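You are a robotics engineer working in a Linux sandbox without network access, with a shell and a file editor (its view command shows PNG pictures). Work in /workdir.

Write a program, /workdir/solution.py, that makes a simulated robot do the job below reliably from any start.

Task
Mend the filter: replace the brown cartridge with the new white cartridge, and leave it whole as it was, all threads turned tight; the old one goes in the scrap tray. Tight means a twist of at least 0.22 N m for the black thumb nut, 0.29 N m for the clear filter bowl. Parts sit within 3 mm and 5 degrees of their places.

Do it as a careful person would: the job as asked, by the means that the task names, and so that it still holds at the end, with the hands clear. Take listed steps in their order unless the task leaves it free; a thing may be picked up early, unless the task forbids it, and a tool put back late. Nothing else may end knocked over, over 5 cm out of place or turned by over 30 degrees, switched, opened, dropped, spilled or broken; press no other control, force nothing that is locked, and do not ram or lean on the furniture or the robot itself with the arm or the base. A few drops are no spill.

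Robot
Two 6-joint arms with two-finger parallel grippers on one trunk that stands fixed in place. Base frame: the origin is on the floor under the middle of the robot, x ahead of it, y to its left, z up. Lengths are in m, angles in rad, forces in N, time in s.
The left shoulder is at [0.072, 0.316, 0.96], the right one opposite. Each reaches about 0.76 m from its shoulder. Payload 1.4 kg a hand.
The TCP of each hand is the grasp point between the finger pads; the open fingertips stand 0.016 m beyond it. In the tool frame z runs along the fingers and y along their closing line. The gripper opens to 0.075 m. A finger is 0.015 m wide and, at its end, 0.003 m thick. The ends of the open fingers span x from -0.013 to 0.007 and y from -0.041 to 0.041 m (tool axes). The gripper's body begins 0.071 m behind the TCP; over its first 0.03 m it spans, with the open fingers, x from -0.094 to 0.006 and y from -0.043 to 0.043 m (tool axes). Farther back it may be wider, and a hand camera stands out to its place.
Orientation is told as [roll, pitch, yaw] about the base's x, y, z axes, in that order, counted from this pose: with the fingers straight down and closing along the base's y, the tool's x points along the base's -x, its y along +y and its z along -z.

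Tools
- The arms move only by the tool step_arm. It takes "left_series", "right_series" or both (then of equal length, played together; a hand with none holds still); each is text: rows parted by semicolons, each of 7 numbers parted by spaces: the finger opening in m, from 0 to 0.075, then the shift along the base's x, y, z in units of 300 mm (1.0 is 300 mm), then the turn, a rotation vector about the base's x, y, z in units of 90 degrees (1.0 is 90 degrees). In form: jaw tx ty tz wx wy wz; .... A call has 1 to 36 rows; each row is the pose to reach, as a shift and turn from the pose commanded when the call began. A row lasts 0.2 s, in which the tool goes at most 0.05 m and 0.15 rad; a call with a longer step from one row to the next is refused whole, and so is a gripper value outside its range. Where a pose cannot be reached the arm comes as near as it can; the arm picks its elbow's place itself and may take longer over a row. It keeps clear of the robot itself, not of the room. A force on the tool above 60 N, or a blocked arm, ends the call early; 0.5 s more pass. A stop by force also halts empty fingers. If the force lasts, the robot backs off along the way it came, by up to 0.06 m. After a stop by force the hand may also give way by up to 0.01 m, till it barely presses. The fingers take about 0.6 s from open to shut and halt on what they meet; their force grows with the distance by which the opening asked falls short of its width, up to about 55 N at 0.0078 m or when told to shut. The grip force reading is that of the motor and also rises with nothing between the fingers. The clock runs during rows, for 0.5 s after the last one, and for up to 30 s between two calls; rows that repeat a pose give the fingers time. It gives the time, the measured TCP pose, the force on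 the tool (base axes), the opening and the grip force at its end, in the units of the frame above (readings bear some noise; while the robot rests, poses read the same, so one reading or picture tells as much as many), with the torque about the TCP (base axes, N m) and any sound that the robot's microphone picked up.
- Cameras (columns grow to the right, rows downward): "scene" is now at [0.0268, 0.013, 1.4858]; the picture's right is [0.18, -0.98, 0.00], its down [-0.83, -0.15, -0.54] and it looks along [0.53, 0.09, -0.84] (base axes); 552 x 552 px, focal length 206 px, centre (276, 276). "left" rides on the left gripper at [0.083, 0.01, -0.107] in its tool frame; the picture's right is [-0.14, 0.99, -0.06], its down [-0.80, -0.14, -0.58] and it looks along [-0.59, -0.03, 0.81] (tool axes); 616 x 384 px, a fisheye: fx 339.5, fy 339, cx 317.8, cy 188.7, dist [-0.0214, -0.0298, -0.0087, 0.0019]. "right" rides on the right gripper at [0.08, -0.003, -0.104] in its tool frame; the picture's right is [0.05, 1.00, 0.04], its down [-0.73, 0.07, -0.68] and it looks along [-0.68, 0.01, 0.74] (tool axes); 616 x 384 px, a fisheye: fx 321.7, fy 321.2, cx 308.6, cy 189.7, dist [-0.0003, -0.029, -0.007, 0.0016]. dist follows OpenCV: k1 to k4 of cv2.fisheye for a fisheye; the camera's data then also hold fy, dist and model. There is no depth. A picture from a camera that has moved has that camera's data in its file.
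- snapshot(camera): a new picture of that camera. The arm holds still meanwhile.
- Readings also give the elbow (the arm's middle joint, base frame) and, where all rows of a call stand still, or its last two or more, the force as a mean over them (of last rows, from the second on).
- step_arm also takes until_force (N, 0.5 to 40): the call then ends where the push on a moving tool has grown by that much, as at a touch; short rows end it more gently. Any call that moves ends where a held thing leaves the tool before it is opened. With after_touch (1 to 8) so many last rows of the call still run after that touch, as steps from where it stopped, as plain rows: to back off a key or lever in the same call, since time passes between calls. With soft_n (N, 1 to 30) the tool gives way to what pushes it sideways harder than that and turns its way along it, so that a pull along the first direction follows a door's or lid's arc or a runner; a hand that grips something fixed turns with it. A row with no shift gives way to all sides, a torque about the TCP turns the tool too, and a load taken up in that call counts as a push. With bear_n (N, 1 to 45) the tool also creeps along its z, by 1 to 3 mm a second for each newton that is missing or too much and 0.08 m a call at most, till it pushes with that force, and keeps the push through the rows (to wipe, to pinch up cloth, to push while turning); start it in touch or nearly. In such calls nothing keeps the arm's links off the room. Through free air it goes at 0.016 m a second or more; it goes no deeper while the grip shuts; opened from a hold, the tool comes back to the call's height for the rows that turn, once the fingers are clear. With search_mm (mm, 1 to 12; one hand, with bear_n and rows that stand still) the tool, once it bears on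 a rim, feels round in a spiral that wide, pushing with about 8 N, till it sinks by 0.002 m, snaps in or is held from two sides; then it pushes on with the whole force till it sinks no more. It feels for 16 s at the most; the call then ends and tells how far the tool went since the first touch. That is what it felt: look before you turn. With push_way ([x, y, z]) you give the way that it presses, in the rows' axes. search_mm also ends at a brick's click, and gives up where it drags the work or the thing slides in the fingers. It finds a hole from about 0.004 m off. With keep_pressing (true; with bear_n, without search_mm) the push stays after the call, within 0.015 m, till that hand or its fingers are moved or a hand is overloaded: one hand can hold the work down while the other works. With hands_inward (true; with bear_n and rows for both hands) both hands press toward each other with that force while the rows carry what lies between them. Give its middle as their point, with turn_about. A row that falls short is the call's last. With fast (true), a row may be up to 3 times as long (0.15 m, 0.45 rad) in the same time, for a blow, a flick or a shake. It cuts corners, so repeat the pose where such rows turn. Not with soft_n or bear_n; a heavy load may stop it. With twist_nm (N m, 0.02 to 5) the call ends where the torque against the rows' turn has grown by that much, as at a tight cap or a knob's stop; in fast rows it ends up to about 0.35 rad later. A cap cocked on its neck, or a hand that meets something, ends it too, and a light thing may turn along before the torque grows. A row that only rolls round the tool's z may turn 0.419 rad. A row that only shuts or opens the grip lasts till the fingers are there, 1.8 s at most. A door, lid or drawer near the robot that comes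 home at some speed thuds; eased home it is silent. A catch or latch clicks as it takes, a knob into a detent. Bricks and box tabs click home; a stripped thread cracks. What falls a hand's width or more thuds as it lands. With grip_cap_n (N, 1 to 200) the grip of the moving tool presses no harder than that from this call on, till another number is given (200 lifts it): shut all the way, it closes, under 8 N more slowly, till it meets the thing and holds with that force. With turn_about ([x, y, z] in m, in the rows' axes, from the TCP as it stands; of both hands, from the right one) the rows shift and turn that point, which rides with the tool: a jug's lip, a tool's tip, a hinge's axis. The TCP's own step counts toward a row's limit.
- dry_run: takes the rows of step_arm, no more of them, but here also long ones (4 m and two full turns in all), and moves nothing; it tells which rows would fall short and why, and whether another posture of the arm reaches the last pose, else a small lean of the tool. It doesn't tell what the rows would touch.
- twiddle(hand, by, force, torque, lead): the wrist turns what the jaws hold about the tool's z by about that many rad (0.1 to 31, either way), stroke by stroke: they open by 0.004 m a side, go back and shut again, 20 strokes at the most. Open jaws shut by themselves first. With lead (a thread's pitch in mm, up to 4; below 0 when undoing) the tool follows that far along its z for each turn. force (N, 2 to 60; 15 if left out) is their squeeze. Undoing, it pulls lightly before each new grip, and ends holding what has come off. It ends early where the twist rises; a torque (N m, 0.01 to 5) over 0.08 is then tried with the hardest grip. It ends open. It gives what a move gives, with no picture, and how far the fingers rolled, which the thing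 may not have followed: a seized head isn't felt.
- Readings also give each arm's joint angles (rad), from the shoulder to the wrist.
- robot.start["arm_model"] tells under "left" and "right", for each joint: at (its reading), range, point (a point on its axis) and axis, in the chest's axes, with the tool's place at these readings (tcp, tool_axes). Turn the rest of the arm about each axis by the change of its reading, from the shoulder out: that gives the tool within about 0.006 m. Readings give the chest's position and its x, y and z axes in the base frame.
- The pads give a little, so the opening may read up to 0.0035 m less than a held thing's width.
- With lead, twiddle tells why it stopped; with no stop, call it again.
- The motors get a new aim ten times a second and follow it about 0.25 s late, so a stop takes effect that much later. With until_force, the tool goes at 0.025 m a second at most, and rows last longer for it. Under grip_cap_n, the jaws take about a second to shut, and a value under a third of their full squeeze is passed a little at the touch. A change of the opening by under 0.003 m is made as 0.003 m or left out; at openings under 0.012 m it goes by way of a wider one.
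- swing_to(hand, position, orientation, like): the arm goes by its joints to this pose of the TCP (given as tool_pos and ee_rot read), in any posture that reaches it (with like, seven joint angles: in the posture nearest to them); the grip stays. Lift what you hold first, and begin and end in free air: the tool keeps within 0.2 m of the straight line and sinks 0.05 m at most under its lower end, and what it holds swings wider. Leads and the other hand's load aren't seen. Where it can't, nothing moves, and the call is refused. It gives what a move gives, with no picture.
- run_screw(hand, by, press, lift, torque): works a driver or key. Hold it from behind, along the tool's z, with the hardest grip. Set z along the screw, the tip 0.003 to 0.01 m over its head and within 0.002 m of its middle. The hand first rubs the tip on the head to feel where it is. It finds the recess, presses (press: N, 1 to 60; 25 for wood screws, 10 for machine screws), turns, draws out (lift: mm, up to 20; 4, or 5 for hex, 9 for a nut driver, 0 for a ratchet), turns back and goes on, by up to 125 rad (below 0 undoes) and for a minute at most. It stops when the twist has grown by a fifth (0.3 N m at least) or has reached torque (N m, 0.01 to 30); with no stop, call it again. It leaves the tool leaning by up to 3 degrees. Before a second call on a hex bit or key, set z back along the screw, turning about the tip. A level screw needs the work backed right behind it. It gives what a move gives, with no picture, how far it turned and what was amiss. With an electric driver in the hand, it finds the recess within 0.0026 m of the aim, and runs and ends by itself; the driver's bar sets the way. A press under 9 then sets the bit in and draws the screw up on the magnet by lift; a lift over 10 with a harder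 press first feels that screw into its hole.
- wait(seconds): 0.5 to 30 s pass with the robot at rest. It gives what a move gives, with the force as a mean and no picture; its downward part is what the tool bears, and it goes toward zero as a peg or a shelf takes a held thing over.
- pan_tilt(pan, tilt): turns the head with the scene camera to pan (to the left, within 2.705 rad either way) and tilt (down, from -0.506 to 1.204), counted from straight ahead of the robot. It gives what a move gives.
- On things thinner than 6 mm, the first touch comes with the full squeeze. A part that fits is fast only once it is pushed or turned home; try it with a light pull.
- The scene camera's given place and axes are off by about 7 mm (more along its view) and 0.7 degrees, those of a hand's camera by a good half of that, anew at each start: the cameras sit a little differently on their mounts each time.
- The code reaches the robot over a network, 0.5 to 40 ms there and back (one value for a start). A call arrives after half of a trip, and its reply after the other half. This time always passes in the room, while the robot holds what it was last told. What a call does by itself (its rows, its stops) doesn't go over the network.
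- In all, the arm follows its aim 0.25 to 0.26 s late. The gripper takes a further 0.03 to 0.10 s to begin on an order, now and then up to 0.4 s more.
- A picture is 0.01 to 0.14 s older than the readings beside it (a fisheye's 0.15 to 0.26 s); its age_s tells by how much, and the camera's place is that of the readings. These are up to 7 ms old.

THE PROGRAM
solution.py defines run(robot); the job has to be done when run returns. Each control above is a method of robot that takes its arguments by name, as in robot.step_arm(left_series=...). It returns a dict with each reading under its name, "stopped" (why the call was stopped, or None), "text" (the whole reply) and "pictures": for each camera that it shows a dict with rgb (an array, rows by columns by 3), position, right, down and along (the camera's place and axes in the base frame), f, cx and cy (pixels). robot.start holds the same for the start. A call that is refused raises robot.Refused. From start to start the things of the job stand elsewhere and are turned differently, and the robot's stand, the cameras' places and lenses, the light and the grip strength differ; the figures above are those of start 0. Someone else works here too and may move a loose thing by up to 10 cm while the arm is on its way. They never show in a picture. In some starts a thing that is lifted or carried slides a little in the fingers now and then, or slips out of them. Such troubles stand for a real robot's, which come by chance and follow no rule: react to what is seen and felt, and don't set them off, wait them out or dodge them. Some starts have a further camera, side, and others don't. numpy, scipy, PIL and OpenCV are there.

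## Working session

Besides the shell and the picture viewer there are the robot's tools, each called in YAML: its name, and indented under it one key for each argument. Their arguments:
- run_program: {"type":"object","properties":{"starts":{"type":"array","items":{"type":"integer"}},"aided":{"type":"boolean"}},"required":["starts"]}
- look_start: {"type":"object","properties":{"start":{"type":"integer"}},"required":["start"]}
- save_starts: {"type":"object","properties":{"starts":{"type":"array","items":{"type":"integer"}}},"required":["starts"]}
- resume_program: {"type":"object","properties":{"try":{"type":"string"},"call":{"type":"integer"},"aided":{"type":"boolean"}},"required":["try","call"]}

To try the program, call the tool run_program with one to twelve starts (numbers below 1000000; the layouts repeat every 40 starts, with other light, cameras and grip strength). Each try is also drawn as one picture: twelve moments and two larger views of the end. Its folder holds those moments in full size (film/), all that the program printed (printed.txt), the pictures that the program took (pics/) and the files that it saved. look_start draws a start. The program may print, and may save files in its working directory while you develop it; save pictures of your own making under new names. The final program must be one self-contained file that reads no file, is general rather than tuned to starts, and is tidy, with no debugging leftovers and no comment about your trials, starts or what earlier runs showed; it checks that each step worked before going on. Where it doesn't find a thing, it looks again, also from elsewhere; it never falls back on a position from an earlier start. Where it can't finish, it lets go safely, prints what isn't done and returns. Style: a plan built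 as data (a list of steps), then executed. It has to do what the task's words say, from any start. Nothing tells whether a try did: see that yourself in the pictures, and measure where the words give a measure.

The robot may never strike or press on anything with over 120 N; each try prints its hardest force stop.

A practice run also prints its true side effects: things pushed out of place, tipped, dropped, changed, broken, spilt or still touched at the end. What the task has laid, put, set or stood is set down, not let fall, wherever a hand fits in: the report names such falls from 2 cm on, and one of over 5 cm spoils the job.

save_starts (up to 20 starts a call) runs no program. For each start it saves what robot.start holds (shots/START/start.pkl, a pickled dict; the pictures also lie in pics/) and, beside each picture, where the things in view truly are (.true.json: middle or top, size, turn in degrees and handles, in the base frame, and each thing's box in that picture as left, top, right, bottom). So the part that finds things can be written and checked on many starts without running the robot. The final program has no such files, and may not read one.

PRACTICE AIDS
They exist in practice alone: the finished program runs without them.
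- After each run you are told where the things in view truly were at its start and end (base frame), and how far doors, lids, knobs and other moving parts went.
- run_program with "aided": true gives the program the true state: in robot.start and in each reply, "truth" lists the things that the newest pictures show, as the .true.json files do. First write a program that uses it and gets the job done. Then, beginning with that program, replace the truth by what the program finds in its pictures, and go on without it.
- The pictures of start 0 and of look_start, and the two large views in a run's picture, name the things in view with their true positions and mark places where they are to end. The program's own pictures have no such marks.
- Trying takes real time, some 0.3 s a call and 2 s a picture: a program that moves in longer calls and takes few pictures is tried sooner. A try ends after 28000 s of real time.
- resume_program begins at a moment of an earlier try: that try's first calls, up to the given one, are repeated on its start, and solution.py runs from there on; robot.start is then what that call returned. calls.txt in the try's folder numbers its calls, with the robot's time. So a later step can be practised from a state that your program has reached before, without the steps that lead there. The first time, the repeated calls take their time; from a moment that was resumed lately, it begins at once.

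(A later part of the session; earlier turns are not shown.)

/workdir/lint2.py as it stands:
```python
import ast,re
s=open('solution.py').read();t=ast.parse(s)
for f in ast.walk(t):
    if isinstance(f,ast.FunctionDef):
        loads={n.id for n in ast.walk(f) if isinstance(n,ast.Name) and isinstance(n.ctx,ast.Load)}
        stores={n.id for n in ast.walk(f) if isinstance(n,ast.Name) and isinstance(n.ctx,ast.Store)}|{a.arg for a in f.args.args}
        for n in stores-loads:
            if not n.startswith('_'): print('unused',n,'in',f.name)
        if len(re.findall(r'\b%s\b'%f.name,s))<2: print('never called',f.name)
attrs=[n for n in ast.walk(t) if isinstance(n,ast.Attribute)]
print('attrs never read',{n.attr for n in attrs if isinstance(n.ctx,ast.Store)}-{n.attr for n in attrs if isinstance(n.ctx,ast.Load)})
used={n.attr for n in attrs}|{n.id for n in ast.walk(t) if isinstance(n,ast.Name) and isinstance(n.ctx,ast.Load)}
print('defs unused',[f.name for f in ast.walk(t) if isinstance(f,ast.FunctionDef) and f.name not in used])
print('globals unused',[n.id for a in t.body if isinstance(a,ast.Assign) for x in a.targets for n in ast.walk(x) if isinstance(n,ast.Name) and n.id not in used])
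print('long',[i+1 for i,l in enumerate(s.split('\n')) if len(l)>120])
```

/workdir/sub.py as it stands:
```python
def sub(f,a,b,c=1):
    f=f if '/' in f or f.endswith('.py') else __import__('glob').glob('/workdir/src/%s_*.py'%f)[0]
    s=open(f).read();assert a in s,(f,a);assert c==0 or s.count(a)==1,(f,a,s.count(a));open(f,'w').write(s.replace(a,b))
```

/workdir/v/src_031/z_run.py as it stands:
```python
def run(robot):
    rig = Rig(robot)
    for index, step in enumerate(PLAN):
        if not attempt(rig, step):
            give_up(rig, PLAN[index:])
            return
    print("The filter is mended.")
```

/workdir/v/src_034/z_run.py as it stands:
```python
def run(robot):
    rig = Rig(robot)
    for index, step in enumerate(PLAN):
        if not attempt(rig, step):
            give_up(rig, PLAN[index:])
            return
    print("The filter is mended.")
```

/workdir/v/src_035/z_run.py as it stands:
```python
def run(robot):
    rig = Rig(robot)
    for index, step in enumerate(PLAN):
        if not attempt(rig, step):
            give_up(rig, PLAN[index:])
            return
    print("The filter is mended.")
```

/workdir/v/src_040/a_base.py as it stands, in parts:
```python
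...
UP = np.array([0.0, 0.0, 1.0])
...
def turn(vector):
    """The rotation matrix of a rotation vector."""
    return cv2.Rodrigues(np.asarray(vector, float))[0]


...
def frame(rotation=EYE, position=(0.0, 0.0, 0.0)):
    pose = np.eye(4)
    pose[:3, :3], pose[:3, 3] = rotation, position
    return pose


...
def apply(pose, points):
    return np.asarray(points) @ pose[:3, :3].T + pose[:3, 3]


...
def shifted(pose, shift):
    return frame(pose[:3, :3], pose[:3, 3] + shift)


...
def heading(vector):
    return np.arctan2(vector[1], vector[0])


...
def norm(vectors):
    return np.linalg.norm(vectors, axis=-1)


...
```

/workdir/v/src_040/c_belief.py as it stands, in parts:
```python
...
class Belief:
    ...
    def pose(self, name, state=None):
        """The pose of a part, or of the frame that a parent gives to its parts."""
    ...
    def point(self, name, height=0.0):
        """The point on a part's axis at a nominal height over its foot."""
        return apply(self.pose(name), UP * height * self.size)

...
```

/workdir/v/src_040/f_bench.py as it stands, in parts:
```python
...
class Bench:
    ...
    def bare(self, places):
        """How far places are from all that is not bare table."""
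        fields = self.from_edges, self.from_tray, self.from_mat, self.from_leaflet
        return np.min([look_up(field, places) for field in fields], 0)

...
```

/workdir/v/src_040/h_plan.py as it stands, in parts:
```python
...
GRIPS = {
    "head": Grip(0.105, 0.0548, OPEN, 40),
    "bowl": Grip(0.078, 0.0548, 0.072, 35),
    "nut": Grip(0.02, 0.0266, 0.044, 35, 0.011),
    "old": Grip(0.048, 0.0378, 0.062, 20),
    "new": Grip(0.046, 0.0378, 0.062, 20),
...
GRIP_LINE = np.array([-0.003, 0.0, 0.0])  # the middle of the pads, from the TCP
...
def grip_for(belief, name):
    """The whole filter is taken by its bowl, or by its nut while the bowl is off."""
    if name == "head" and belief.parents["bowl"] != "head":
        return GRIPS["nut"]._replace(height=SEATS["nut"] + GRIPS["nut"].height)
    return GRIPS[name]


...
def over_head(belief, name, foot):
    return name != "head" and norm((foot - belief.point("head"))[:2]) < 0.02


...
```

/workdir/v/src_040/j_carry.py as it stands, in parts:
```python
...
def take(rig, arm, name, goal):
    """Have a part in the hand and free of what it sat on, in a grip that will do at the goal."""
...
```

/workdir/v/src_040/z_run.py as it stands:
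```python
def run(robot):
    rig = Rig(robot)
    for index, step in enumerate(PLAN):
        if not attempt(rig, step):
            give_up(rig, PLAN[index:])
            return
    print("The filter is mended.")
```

run_program:
  starts: [80,81,82,83,84,85,86,87,88,89,90,91]

```text
start 80: the program ran to its end; ended at 988 s after 415 calls; force stops 0; side effects: none; picture: runs/040_start80/film.png
truly, at the start (base frame, m): brass filter head middle [0.416, 0.303, 0.798], turned -51.0 degrees; white cartridge middle [0.545, -0.204, 0.779], turned 4.0 degrees; black thumb nut middle [0.416, 0.303, 0.853], turned 0.0 degrees; clear filter bowl middle [0.416, 0.303, 0.824], turned -51.0 degrees; brown cartridge middle [0.416, 0.303, 0.815], turned -51.0 degrees; scrap tray top [0.473, 0.138, 0.744], turned 73.0 degrees; scrap tray middle [0.473, 0.138, 0.752], turned 73.0 degrees; hall door middle [-0.225, 0.616, 1.005], turned to 0.0 degrees (shut 0.0, open 100.0)
truly, at the end (base frame, m): brass filter head middle [0.42, 0.301, 0.798], turned -51.0 degrees; white cartridge middle [0.419, 0.301, 0.815], turned -28.0 degrees; black thumb nut middle [0.42, 0.301, 0.852], turned 31.0 degrees; clear filter bowl middle [0.42, 0.301, 0.824], turned 46.0 degrees; brown cartridge middle [0.468, 0.136, 0.773], turned -22.0 degrees; scrap tray top [0.473, 0.138, 0.744], turned 73.0 degrees
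truly, parts that move: hall door turns from 0 (shut) to 100 (open) degrees: 0 at the start, 0 to 0 on the way, 0 at the end
Trying to put the white cartridge on the rod: the white cartridge is not where it should be
The thumb nut is tightened with 0.60 N m.
The bowl is tightened with 1.10 N m.
The filter is mended.

start 81: the program ran to its end; ended at 964 s after 414 calls; force stops 0; side effects: none; picture: runs/040_start81/film.png
truly, at the start (base frame, m): brass filter head middle [0.449, 0.446, 0.791], turned -134.0 degrees; white cartridge middle [0.578, -0.141, 0.772], turned -168.0 degrees; black thumb nut middle [0.449, 0.446, 0.843], turned -134.0 degrees; clear filter bowl middle [0.449, 0.446, 0.818], turned 126.0 degrees; brown cartridge middle [0.449, 0.446, 0.808], turned -134.0 degrees; scrap tray top [0.524, 0.19, 0.739], turned -71.0 degrees; scrap tray middle [0.524, 0.19, 0.747], turned -71.0 degrees
truly, at the end (base frame, m): brass filter head middle [0.449, 0.446, 0.791], turned -133.0 degrees; white cartridge middle [0.449, 0.447, 0.808], turned 159.0 degrees; black thumb nut middle [0.449, 0.446, 0.843], turned 30.0 degrees; clear filter bowl middle [0.449, 0.446, 0.816], turned -40.0 degrees; brown cartridge middle [0.515, 0.193, 0.768], turned -15.0 degrees; scrap tray top [0.524, 0.19, 0.739], turned -71.0 degrees
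The thumb nut is tightened with 0.54 N m.
The bowl is tightened with 0.82 N m.
The filter is mended.

start 82: the program ran to its end; ended at 841 s after 386 calls; force stops 0; side effects: none; picture: runs/040_start82/film.png
truly, at the start (base frame, m): brass filter head middle [0.439, 0.271, 0.793], turned -68.0 degrees; white cartridge middle [0.406, -0.378, 0.775], turned 13.0 degrees; black thumb nut middle [0.439, 0.271, 0.846], turned 111.0 degrees; clear filter bowl middle [0.439, 0.271, 0.82], turned -140.0 degrees; brown cartridge middle [0.439, 0.271, 0.809], turned -68.0 degrees; scrap tray top [0.43, 0.042, 0.741], turned -95.0 degrees; scrap tray middle [0.43, 0.042, 0.75], turned -95.0 degrees; filter leaflet middle [0.687, 0.194, 0.867], turned -90.0 degrees
truly, at the end (base frame, m): brass filter head middle [0.443, 0.268, 0.793], turned -68.0 degrees; white cartridge middle [0.444, 0.268, 0.809], turned -9.0 degrees; black thumb nut middle [0.443, 0.268, 0.844], turned -4.0 degrees; clear filter bowl middle [0.443, 0.268, 0.817], turned 10.0 degrees; brown cartridge middle [0.43, 0.042, 0.769], turned -46.0 degrees; scrap tray top [0.43, 0.042, 0.741], turned -95.0 degrees
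Trying to screw the thumb nut on tight: stopped in row 19 (left hand): the held thing left the tool; the commanded pose is now the measured one
The thumb nut is tightened with 0.54 N m.
Trying to screw the bowl on tight: stopped in row 20 (left hand): the held thing left the tool; the commanded pose is now the measured one
The bowl is tightened with 0.90 N m.
The filter is mended.

start 83: the program ran to its end; ended at 1005 s after 408 calls; force stops 0; side effects: none; picture: runs/040_start83/film.png
truly, at the start (base frame, m): brass filter head middle [0.442, 0.244, 0.797], turned -109.0 degrees; white cartridge middle [0.444, -0.353, 0.778], turned -122.0 degrees; black thumb nut middle [0.442, 0.244, 0.849], turned -109.0 degrees; clear filter bowl middle [0.442, 0.244, 0.822], turned -109.0 degrees; brown cartridge middle [0.442, 0.244, 0.813], turned -109.0 degrees; scrap tray top [0.513, -0.007, 0.744], turned -38.0 degrees; scrap tray middle [0.513, -0.007, 0.753], turned -38.0 degrees
truly, at the end (base frame, m): brass filter head middle [0.443, 0.242, 0.797], turned -108.0 degrees; white cartridge middle [0.443, 0.242, 0.813], turned -140.0 degrees; black thumb nut middle [0.443, 0.242, 0.849], turned -29.0 degrees; clear filter bowl middle [0.443, 0.242, 0.822], turned 52.0 degrees; brown cartridge middle [0.509, -0.008, 0.773], turned -24.0 degrees; scrap tray top [0.513, -0.007, 0.744], turned -38.0 degrees
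Trying to put the white cartridge on the rod: the white cartridge is not where it should be
Trying to screw the thumb nut on tight: stopped in row 19 (left hand): the held thing left the tool; the commanded pose is now the measured one
The thumb nut is tightened with 0.56 N m.
The bowl is tightened with 0.84 N m.
The filter is mended.

start 84: the program ran to its end; ended at 1046 s after 492 calls; force stops 0; side effects: none; picture: runs/040_start84/film.png
truly, at the start (base frame, m): brass filter head middle [0.536, 0.267, 0.791], turned -118.0 degrees; white cartridge middle [0.57, -0.282, 0.773], turned 60.0 degrees; black thumb nut middle [0.536, 0.267, 0.843], turned -160.0 degrees; clear filter bowl middle [0.536, 0.267, 0.817], turned 46.0 degrees; brown cartridge middle [0.536, 0.267, 0.807], turned -118.0 degrees; scrap tray top [0.516, 0.068, 0.74], turned -73.0 degrees; scrap tray middle [0.516, 0.068, 0.749], turned -73.0 degrees; hall door middle [-0.128, 0.678, 1.001], turned to 0.0 degrees (shut 0.0, open 100.0); filter parts tray middle [0.577, -0.208, 0.743], turned -71.0 degrees
truly, at the end (base frame, m): brass filter head middle [0.532, 0.267, 0.791], turned -119.0 degrees; white cartridge middle [0.532, 0.267, 0.807], turned 157.0 degrees; black thumb nut middle [0.532, 0.267, 0.842], turned 7.0 degrees; clear filter bowl middle [0.532, 0.267, 0.816], turned -28.0 degrees; brown cartridge middle [0.514, 0.066, 0.768], turned 6.0 degrees; scrap tray top [0.516, 0.068, 0.74], turned -73.0 degrees
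truly, parts that move: hall door turns from 0 (shut) to 100 (open) degrees: 0 at the start, 0 to 0 on the way, 0 at the end
Trying to stand the filter where both hands reach it: something is in the left hand's way
Trying to stand the filter where both hands reach it: the filter is not where it should be
Trying to screw the thumb nut on tight: the thumb nut has not caught its thread
The thumb nut is tightened with 0.57 N m.
The bowl is tightened with 0.83 N m.
The filter is mended.

start 85: the program ran to its end; ended at 993 s after 450 calls; force stops 0; side effects: none; picture: runs/040_start85/film.png
truly, at the start (base frame, m): brass filter head middle [0.483, 0.111, 0.803], turned -86.0 degrees; white cartridge middle [0.277, -0.363, 0.783], turned 13.0 degrees; black thumb nut middle [0.483, 0.111, 0.86], turned -113.0 degrees; clear filter bowl middle [0.483, 0.111, 0.831], turned 150.0 degrees; brown cartridge middle [0.483, 0.111, 0.82], turned -86.0 degrees; scrap tray top [0.439, -0.124, 0.749], turned 127.0 degrees; hall door middle [0.293, 0.747, 1.009], turned to 0.0 degrees (shut 0.0, open 100.0); scrap tray middle [0.439, -0.124, 0.757], turned 127.0 degrees; filter parts tray middle [0.309, -0.375, 0.751], turned -131.0 degrees
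truly, at the end (base frame, m): brass filter head middle [0.482, 0.11, 0.803], turned -86.0 degrees; white cartridge middle [0.483, 0.11, 0.82], turned 90.0 degrees; black thumb nut middle [0.482, 0.11, 0.858], turned -119.0 degrees; clear filter bowl middle [0.482, 0.11, 0.83], turned 106.0 degrees; brown cartridge middle [0.439, -0.124, 0.779], turned -51.0 degrees; scrap tray top [0.439, -0.124, 0.749], turned 127.0 degrees; short yellow arm middle [0.353, -0.683, 1.472], turned -129.0 degrees; right sock tree tray middle [0.461, -0.701, 1.44], turned -129.0 degrees
truly, parts that move: hall door turns from 0 (shut) to 100 (open) degrees: 0 at the start, 0 to 0 on the way, 0 at the end
The thumb nut is tightened with 0.62 N m.
The bowl is tightened with 0.90 N m.
The filter is mended.

start 86: the program ran to its end; ended at 911 s after 409 calls; force stops 0; side effects: none; picture: runs/040_start86/film.png
truly, at the start (base frame, m): brass filter head middle [0.489, 0.25, 0.787], turned -116.0 degrees; white cartridge middle [0.557, -0.319, 0.768], turned 86.0 degrees; black thumb nut middle [0.489, 0.25, 0.841], turned -116.0 degrees; clear filter bowl middle [0.489, 0.25, 0.813], turned -116.0 degrees; brown cartridge middle [0.489, 0.25, 0.804], turned -116.0 degrees; scrap tray top [0.561, 0.066, 0.734], turned -99.0 degrees; scrap tray middle [0.561, 0.066, 0.743], turned -99.0 degrees
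truly, at the end (base frame, m): brass filter head middle [0.492, 0.25, 0.787], turned -114.0 degrees; white cartridge middle [0.492, 0.25, 0.804], turned -131.0 degrees; black thumb nut middle [0.492, 0.25, 0.841], turned -100.0 degrees; clear filter bowl middle [0.492, 0.25, 0.813], turned -40.0 degrees; brown cartridge middle [0.562, 0.062, 0.763], turned 140.0 degrees; scrap tray top [0.561, 0.066, 0.734], turned -99.0 degrees
Trying to put the white cartridge on the rod: the white cartridge has moved
Trying to screw the thumb nut on tight: stopped in row 18 (left hand): the held thing left the tool; the commanded pose is now the measured one
The thumb nut is tightened with 0.55 N m.
The bowl is tightened with 0.84 N m.
The filter is mended.

start 87: the program ran to its end; ended at 920 s after 366 calls; force stops 0; side effects: none; picture: runs/040_start87/film.png
truly, at the start (base frame, m): brass filter head middle [0.401, -0.007, 0.798], turned -117.0 degrees; white cartridge middle [0.125, -0.516, 0.779], turned -82.0 degrees; black thumb nut middle [0.401, -0.007, 0.853], turned -17.0 degrees; clear filter bowl middle [0.401, -0.007, 0.825], turned 67.0 degrees; brown cartridge middle [0.401, -0.007, 0.815], turned -117.0 degrees; scrap tray top [0.311, -0.16, 0.745], turned -98.0 degrees; scrap tray middle [0.311, -0.16, 0.754], turned -98.0 degrees; filter parts tray middle [0.236, -0.496, 0.748], turned -122.0 degrees; filter leaflet middle [0.627, -0.265, 0.877], turned -120.0 degrees
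truly, at the end (base frame, m): brass filter head middle [0.4, -0.004, 0.798], turned -117.0 degrees; white cartridge middle [0.4, -0.004, 0.815], turned -97.0 degrees; black thumb nut middle [0.4, -0.004, 0.851], turned 78.0 degrees; clear filter bowl middle [0.4, -0.004, 0.824], turned -32.0 degrees; brown cartridge middle [0.31, -0.158, 0.774], turned -86.0 degrees; scrap tray top [0.311, -0.16, 0.745], turned -98.0 degrees; grey spacer middle [0.411, -0.663, 1.45], turned -123.0 degrees
The thumb nut is tightened with 0.57 N m.
The bowl is tightened with 0.75 N m.
The filter is mended.

start 88: the program ran to its end; ended at 955 s after 430 calls; force stops 0; side effects: none; picture: runs/040_start88/film.png
truly, at the start (base frame, m): brass filter head middle [0.419, 0.324, 0.797], turned -134.0 degrees; white cartridge middle [0.483, -0.195, 0.778], turned -128.0 degrees; black thumb nut middle [0.419, 0.324, 0.851], turned -13.0 degrees; clear filter bowl middle [0.419, 0.324, 0.824], turned -11.0 degrees; brown cartridge middle [0.419, 0.324, 0.814], turned -134.0 degrees; scrap tray top [0.459, 0.086, 0.744], turned -78.0 degrees; scrap tray middle [0.459, 0.086, 0.752], turned -78.0 degrees; filter parts tray middle [0.567, -0.149, 0.747], turned -85.0 degrees
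truly, at the end (base frame, m): brass filter head middle [0.421, 0.325, 0.797], turned -133.0 degrees; white cartridge middle [0.42, 0.326, 0.814], turned -23.0 degrees; black thumb nut middle [0.421, 0.325, 0.85], turned -85.0 degrees; clear filter bowl middle [0.421, 0.325, 0.823], turned -59.0 degrees; brown cartridge middle [0.458, 0.086, 0.773], turned 156.0 degrees; scrap tray top [0.459, 0.086, 0.744], turned -78.0 degrees
Trying to hold the filter's head: the port is not between the fingers
Trying to screw the thumb nut on tight: the thumb nut has not caught its thread
The thumb nut is tightened with 0.60 N m.
The bowl is tightened with 0.81 N m.
The filter is mended.

start 89: the program ran to its end; ended at 1018 s after 410 calls; force stops 0; side effects: none; picture: runs/040_start89/film.png
truly, at the start (base frame, m): brass filter head middle [0.519, 0.259, 0.791], turned -62.0 degrees; white cartridge middle [0.401, -0.342, 0.772], turned 128.0 degrees; black thumb nut middle [0.519, 0.259, 0.845], turned -62.0 degrees; clear filter bowl middle [0.519, 0.259, 0.818], turned 34.0 degrees; brown cartridge middle [0.519, 0.259, 0.808], turned -62.0 degrees; scrap tray top [0.423, 0.044, 0.737], turned -121.0 degrees; scrap tray middle [0.423, 0.044, 0.746], turned -121.0 degrees; filter parts tray middle [0.504, -0.24, 0.74], turned -81.0 degrees; filter leaflet middle [0.728, 0.172, 0.87], turned -87.0 degrees
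truly, at the end (base frame, m): brass filter head middle [0.519, 0.259, 0.791], turned -62.0 degrees; white cartridge middle [0.518, 0.26, 0.808], turned 25.0 degrees; black thumb nut middle [0.519, 0.259, 0.845], turned -31.0 degrees; clear filter bowl middle [0.519, 0.259, 0.817], turned -32.0 degrees; brown cartridge middle [0.422, 0.042, 0.767], turned -12.0 degrees; scrap tray top [0.423, 0.044, 0.737], turned -121.0 degrees
The thumb nut is tightened with 0.57 N m.
The bowl is tightened with 0.90 N m.
The filter is mended.

start 90: the program ran to its end; ended at 912 s after 394 calls; force stops 0; side effects: none; picture: runs/040_start90/film.png
truly, at the start (base frame, m): brass filter head middle [0.432, 0.209, 0.8], turned -61.0 degrees; white cartridge middle [0.561, -0.319, 0.782], turned 19.0 degrees; black thumb nut middle [0.432, 0.209, 0.852], turned -36.0 degrees; clear filter bowl middle [0.432, 0.209, 0.825], turned 57.0 degrees; brown cartridge middle [0.432, 0.209, 0.816], turned -61.0 degrees; scrap tray top [0.457, 0.006, 0.75], turned -118.0 degrees; scrap tray middle [0.457, 0.006, 0.759], turned -118.0 degrees; hall door middle [-0.027, 0.693, 1.011], turned to 0.0 degrees (shut 0.0, open 100.0)
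truly, at the end (base frame, m): brass filter head middle [0.432, 0.21, 0.8], turned -61.0 degrees; white cartridge middle [0.432, 0.21, 0.816], turned 7.0 degrees; black thumb nut middle [0.432, 0.21, 0.85], turned -27.0 degrees; clear filter bowl middle [0.432, 0.21, 0.824], turned -8.0 degrees; brown cartridge middle [0.453, 0.005, 0.777], turned 23.0 degrees; scrap tray top [0.457, 0.006, 0.75], turned -118.0 degrees
truly, parts that move: hall door turns from 0 (shut) to 100 (open) degrees: 0 at the start, 0 to 0 on the way, 0 at the end
The thumb nut is tightened with 0.56 N m.
The bowl is tightened with 0.82 N m.
The filter is mended.

start 91: the program ran to its end; ended at 964 s after 410 calls; force stops 0; side effects: none; picture: runs/040_start91/film.png
truly, at the start (base frame, m): brass filter head middle [0.355, 0.267, 0.792], turned -144.0 degrees; white cartridge middle [0.392, -0.268, 0.774], turned -1.0 degrees; black thumb nut middle [0.355, 0.267, 0.845], turned 179.0 degrees; clear filter bowl middle [0.355, 0.267, 0.817], turned -144.0 degrees; brown cartridge middle [0.355, 0.267, 0.808], turned -144.0 degrees; scrap tray top [0.386, 0.037, 0.741], turned -99.0 degrees; scrap tray middle [0.386, 0.037, 0.75], turned -99.0 degrees; filter parts tray middle [0.495, -0.245, 0.744], turned -114.0 degrees; filter leaflet middle [0.664, 0.153, 0.875], turned -96.0 degrees
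truly, at the end (base frame, m): brass filter head middle [0.355, 0.267, 0.792], turned -144.0 degrees; white cartridge middle [0.355, 0.266, 0.808], turned 92.0 degrees; black thumb nut middle [0.355, 0.267, 0.844], turned -88.0 degrees; clear filter bowl middle [0.355, 0.267, 0.817], turned 21.0 degrees; brown cartridge middle [0.387, 0.037, 0.769], turned 163.0 degrees; scrap tray top [0.386, 0.037, 0.741], turned -99.0 degrees; grey spacer middle [0.666, -0.363, 1.446], turned -100.0 degrees; short yellow arm middle [0.641, -0.499, 1.462], turned -100.0 degrees
Trying to put the white cartridge on the rod: the white cartridge has moved
The thumb nut is tightened with 0.59 N m.
The bowl is tightened with 0.82 N m.
The filter is mended.
```

View /workdir/runs/040_start84/film.png

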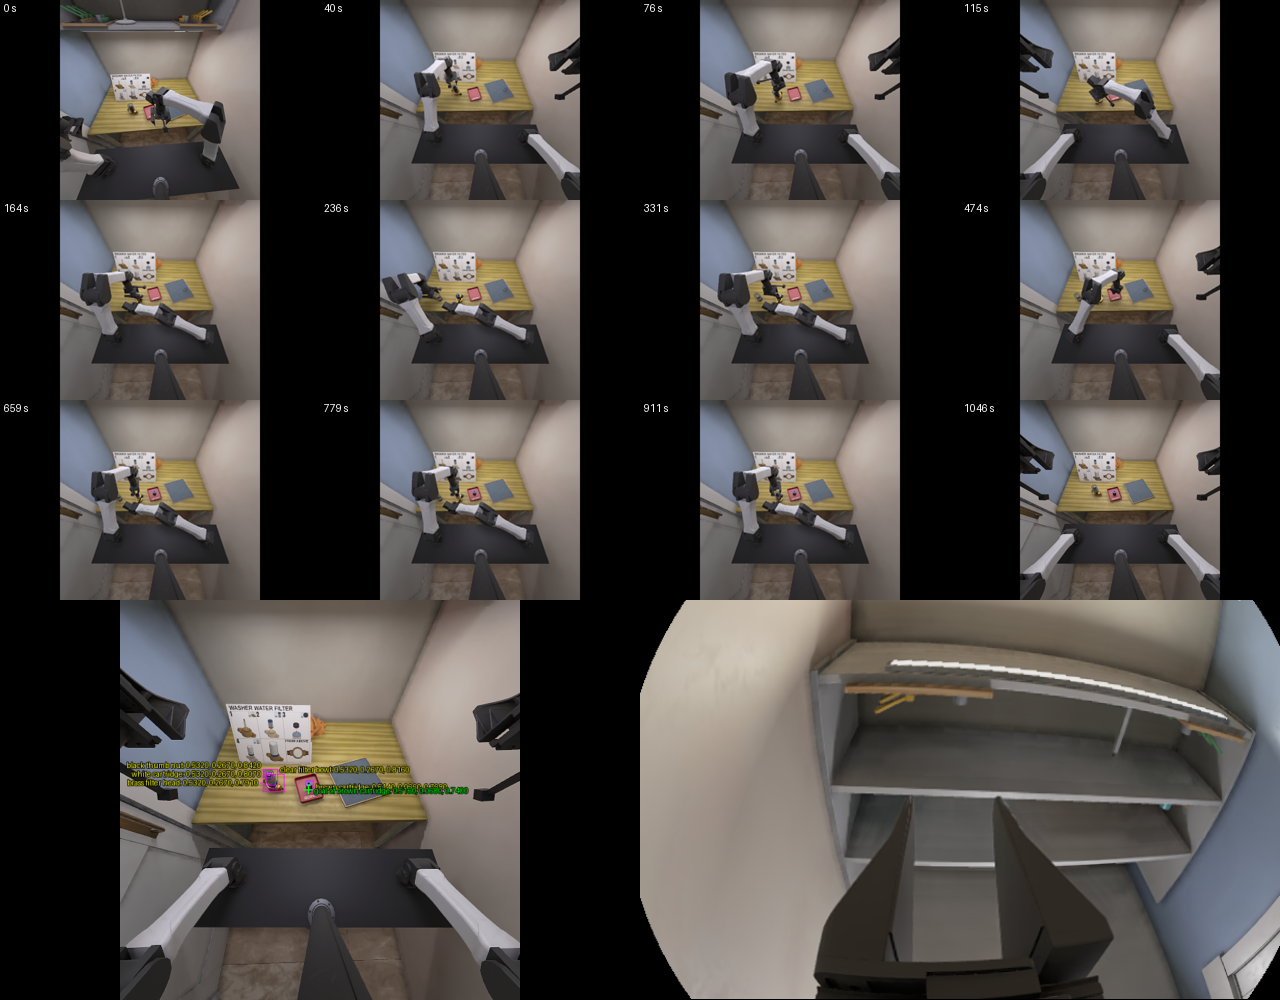

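```bash
cd /workdir; ls runs/040_start84 runs/040_start84/pics | head -50 | tr '\n' ' '; sed -n 15,75p runs/040_start84/calls.txt | cut -c1-110
```

```text
runs/040_start84: calls.txt film film.png pics printed.txt solution.py  runs/040_start84/pics: 000_left.json 000_left.png 000_right.json 000_right.png 000_scene.json 000_scene.png 006_scene.json 006_scene.png 008_left.json 008_left.png 011_left.json 011_left.png 013_left.json 013_left.png 016_left.json 016_left.png 018_left.json 018_left.png 021_left.json 021_left.png 023_left.json 023_left.png 037_left.json 037_left.png 040_left.json 040_left.png 043_left.json 043_left.png 047_left.json 047_left.png 062_left.json 062_left.png 065_left.json 065_left.png 068_left.json 068_left.png 070_left.json 070_left.png 074_right.json 074_right.png 077_right.json 15 27.7 s snapshot
16 33.7 s step_arm
17 33.7 s snapshot
18 35.9 s step_arm
19 35.9 s snapshot
20 37.7 s step_arm
21 40.0 s step_arm
22 41.5 s step_arm
23 43.1 s step_arm
24 44.6 s wait
25 46.2 s step_arm
26 47.7 s step_arm
27 49.0 s step_arm
28 50.4 s step_arm
29 51.7 s step_arm
30 51.8 s snapshot
31 57.2 s step_arm
32 57.2 s snapshot
33 62.6 s step_arm
34 62.6 s snapshot
35 68.2 s wait
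36 69.8 s step_arm
37 69.8 s snapshot
38 76.0 s step_arm
39 77.3 s step_arm
40 78.9 s step_arm
41 80.7 s step_arm
42 81.5 s step_arm
43 82.2 s step_arm
44 83.6 s step_arm
45 84.3 s step_arm
46 85.2 s step_arm
47 87.2 s step_arm
48 90.3 s step_arm
49 90.4 s snapshot
50 94.3 s step_arm
51 94.3 s snapshot
52 99.3 s step_arm
53 99.3 s snapshot
54 102.9 s step_arm
55 103.0 s snapshot
56 106.1 s step_arm
57 111.6 s step_arm
58 111.6 s snapshot
59 115.3 s step_arm
60 115.3 s snapshot
61 117.9 s step_arm
62 118.0 s snapshot
63 123.0 s step_arm
64 123.1 s snapshot
65 125.5 s step_arm
66 125.5 s snapshot
67 127.1 s step_arm
68 129.2 s step_arm
69 130.2 s step_arm
70 130.9 s step_arm
71 130.9 s snapshot
72 135.4 s step_arm
73 135.5 s snapshot
74 137.6 s step_arm
75 137.7 s snapshot
```

```bash
cd /workdir && python mont.py /tmp/m.png 3 0.7 runs/040_start84/pics/0{16,21,23,37,40,43,47,62,65}_left.png
```

```text
(no output)
```

View /tmp/m.png

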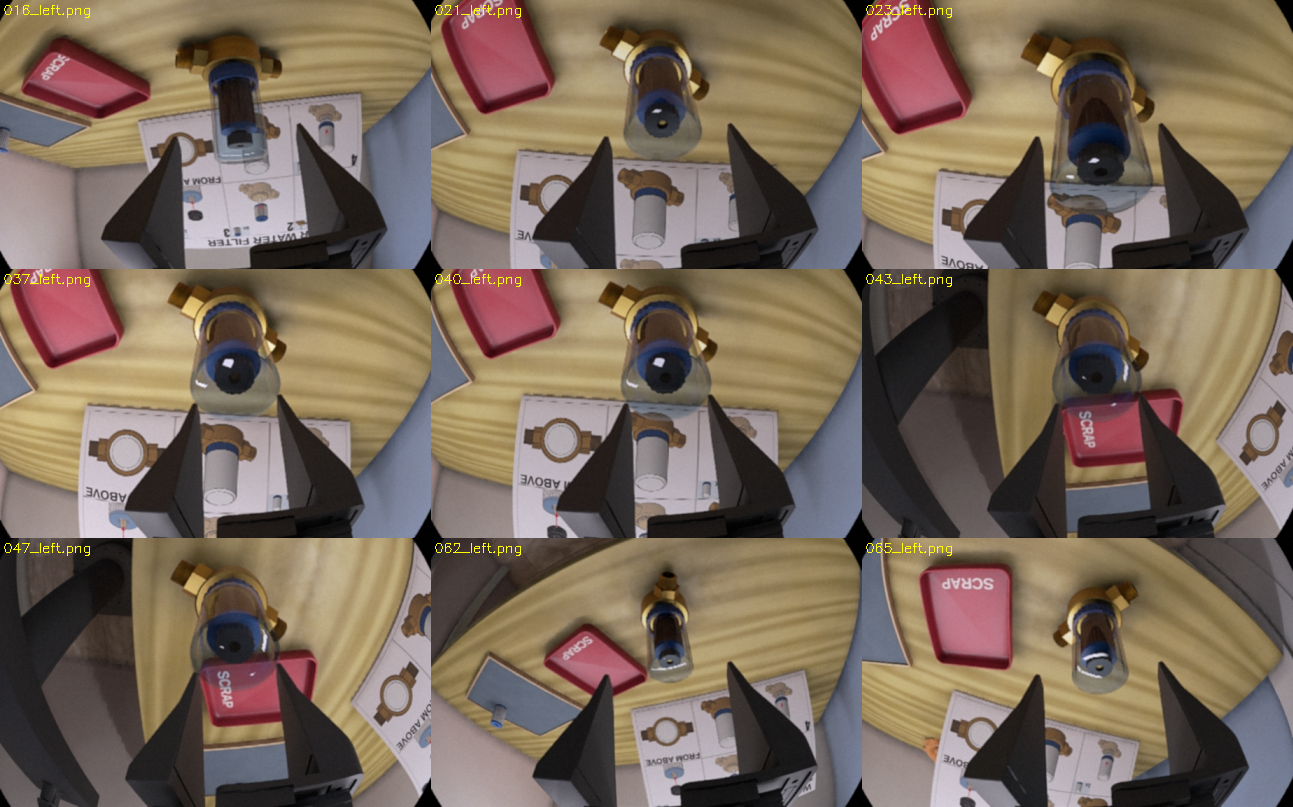

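```bash
cd /workdir && cat > e_.py <<'EOF'
from sub import sub
sub('j','''def shift_part(rig, arm, name, goal):
    take(rig, arm, name, goal)
    goal = shifted(goal, UP * (rig.belief.table - goal[2, 3]))
''','''def slide(arm):
    """How far the held part is from where the fingers were to take it."""
    return norm(arm.belief.point(arm.part, grip_for(arm.belief, arm.part).height) - apply(arm.pose, GRIP_LINE))


def shift_part(rig, arm, name, goal):
    """Stand a part on the table at a goal, or right where it is if it hangs by the fingertips."""
    take(rig, arm, name, goal)
    belief, foot = rig.belief, rig.belief.point(name)
    if slide(arm) > 0.018 and rig.bench.bare(foot) > 0.03 and not over_head(belief, name, foot):
        goal = frame(turn(UP * heading(belief.pose(name)[:3, 0])), foot)
    goal = shifted(goal, UP * (belief.table - goal[2, 3]))
''')
sub('j','''    slid = norm(rig.belief.point(name, GRIPS[name].height) - apply(arm.pose, GRIP_LINE))
    if slid > 0.2 * GRIPS[name].width or''','''    if slide(arm) > 0.2 * GRIPS[name].width or''')
EOF
python e_.py; python build.py src/z_run.py; python lint2.py; python build.py devlib.py trace.py; cat trace.py | head -60
```

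```text
attrs never read set()
defs unused ['__init__', '__init__', '__init__', '__init__', '__init__', '__init__', '__init__', '__init__', '__init__']
globals unused []
long []
# dev instrumentation
import base64,zlib
RIG=None
def dump_belief(B):
    d={k:v for k,v in vars(B).items() if k!='chains'};d['postures']={k:tuple(v) for k,v in d['postures'].items()};return deepcopy(d)
def save(rig,name,step):
    g={k:v for k,v in vars(rig).items() if k not in('robot','belief','left','right','reply','bench')}
    pickle.dump((rig.robot.n,dump_belief(rig.belief),[{k:v for k,v in vars(a).items() if k not in('belief','chain')} for a in (rig.left,rig.right)],g,rig.start0,step,None if rig.bench is None else {k:(v.astype('float16') if getattr(v,'ndim',0)==2 and v.dtype!=bool else v) for k,v in vars(rig.bench).items()}),open(name+'.pkl','wb'))
def newrig(robot):
    st=robot.start
    rig=Rig(robot);rig.start0=dict({k:v for k,v in st.items() if k not in('truth','text')},pictures={k:dict(v,rgb=np.zeros((4,4,3))) for k,v in st['pictures'].items()});return rig
def restore(robot,blob):
    n,d,A,g,st,step,b=pickle.loads(zlib.decompress(base64.b64decode(blob)));now=robot.start;robot.start=st;rig=newrig(robot);robot.n=n
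    d['postures']={k:Posture(*v) for k,v in d['postures'].items()};vars(rig.belief).update(d);vars(rig).update(g)
    for a,v in zip((rig.left,rig.right),A): vars(a).update(v)
    if b: rig.bench=Bench.__new__(Bench);vars(rig.bench).update({k:(v.astype('float32') if getattr(v,'dtype',0)==np.float16 else v) for k,v in b.items()})
    return rig,step
def P(*a): print('#%d t%.0f'%(RIG.robot.n,getattr(RIG.robot,'t',0)),*a)
def mm(v): return np.array2string(np.asarray(v)*1000,precision=1,floatmode='fixed').replace('  ',' ').replace('  ',' ')
def tru(names):
    T=RIG.robot.truth
    return ' | '.join(f"{k} {T[TN[k]]['centre']} y{T[TN[k]]['yaw']:.0f} t{T[TN[k]]['tilt']}" for k in names if TN.get(k) in T)
def overlay(B,pic,side,names,tag):
    o=Outline(B,pic,side,names,B.mean);u=o.pixels(o.state);k=2
    if not hasattr(pic,'im'): pic.im=cv2.resize((255*(pic.rgb[...,::-1]/255)**.75).astype('uint8'),None,fx=k,fy=k,interpolation=cv2.INTER_CUBIC);pic.row=0
    for p,kd in zip(u,o.kinds): cv2.circle(pic.im,(int(p[0]*k+k/2),int(p[1]*k+k/2)),1,[(0,255,0),(0,255,255),(0,0,255)][kd],-1)
    pic.row+=1;cv2.putText(pic.im,tag,(5,30+30*pic.row),0,1,(0,255,255),2);cv2.imwrite('fit%04d.jpg'%RIG.robot.n,pic.im)
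def wrap(name):
    def deco(f):
        g=globals()[name];globals()[name]=lambda *a,**k:f(g,*a,**k)
    return deco
SC=[]
@wrap('fit_outline')
def _(g,*a,**k):
    f=g(*a,**k);SC.append('%.2f/%d'%(f.score,f.count));return f
@wrap('recognise')
def _(g,B,pic,side,name):
    RIG.robot.note(kind='look',n=RIG.robot.n,side=side,name=name,belief=dump_belief(B));SC.clear()
    rel=lambda:apply(inverse(B.tool(side)),B.middle(name));r0=rel()
    ok=g(B,pic,side,name);names=[name,*B.borne_by(name)]
    P('  look',side[0],name,*SC,'' if ok else 'FAIL',mm(rel()-r0),*['%s%s'%(n,mm(B.get(n)[2:3] if n in THREADS else B.get(n)[:2])) for n in names[1:] if n!='ports'],
      *(['hand',mm(B.get(name)[:5]),'head',mm(unseat(inverse(frame(EYE,B.point('head')))@B.pose(name))[:5])] if B.parents[name] in B.chains else []),'||',tru([n for n in names if n!='old' or len(names)==1]))
    overlay(B,pic,side,names,name+' '+' '.join(SC));return ok
PIC=[None]
@wrap('take_picture')
def _(g,*a): PIC[0]=g(*a);return PIC[0]
@wrap('search')
def _(g,rig,arm,name):
    B=rig.belief;d=dump_belief(B);SC.clear();ok=g(rig,arm,name);RIG.robot.note(kind='search',n=RIG.robot.n,side=arm.side,name=name,belief=d)
    P('  search',arm.side[0],name,ok,len(SC),'first',SC[0],'top',*sorted(SC)[::-1][:4],B.parents[name],np.round(B.get(name),3),'||',tru([name]));overlay(B,PIC[0],arm.side,[name,*B.borne_by(name)],'search %s %s'%(name,max(SC)));return ok
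def traced(step):
    def f(*a):
        try: step.action(*a)
        except Exception as e:
            P('TROUBLE',repr(e),'<'.join(x.name for x in traceback.extract_tb(e.__traceback__)[:0:-1] if x.name!='_'),'||',tru(TN))
            if not isinstance(e,Trouble): traceback.print_exc(file=sys.stdout)
            save(RIG,'x%d'%RIG.robot.n,PLAN.index(step));raise
    return step._replace(action=f)
@wrap('stroke')
def _(g,rig,name,first,last,jaw,*a):
```

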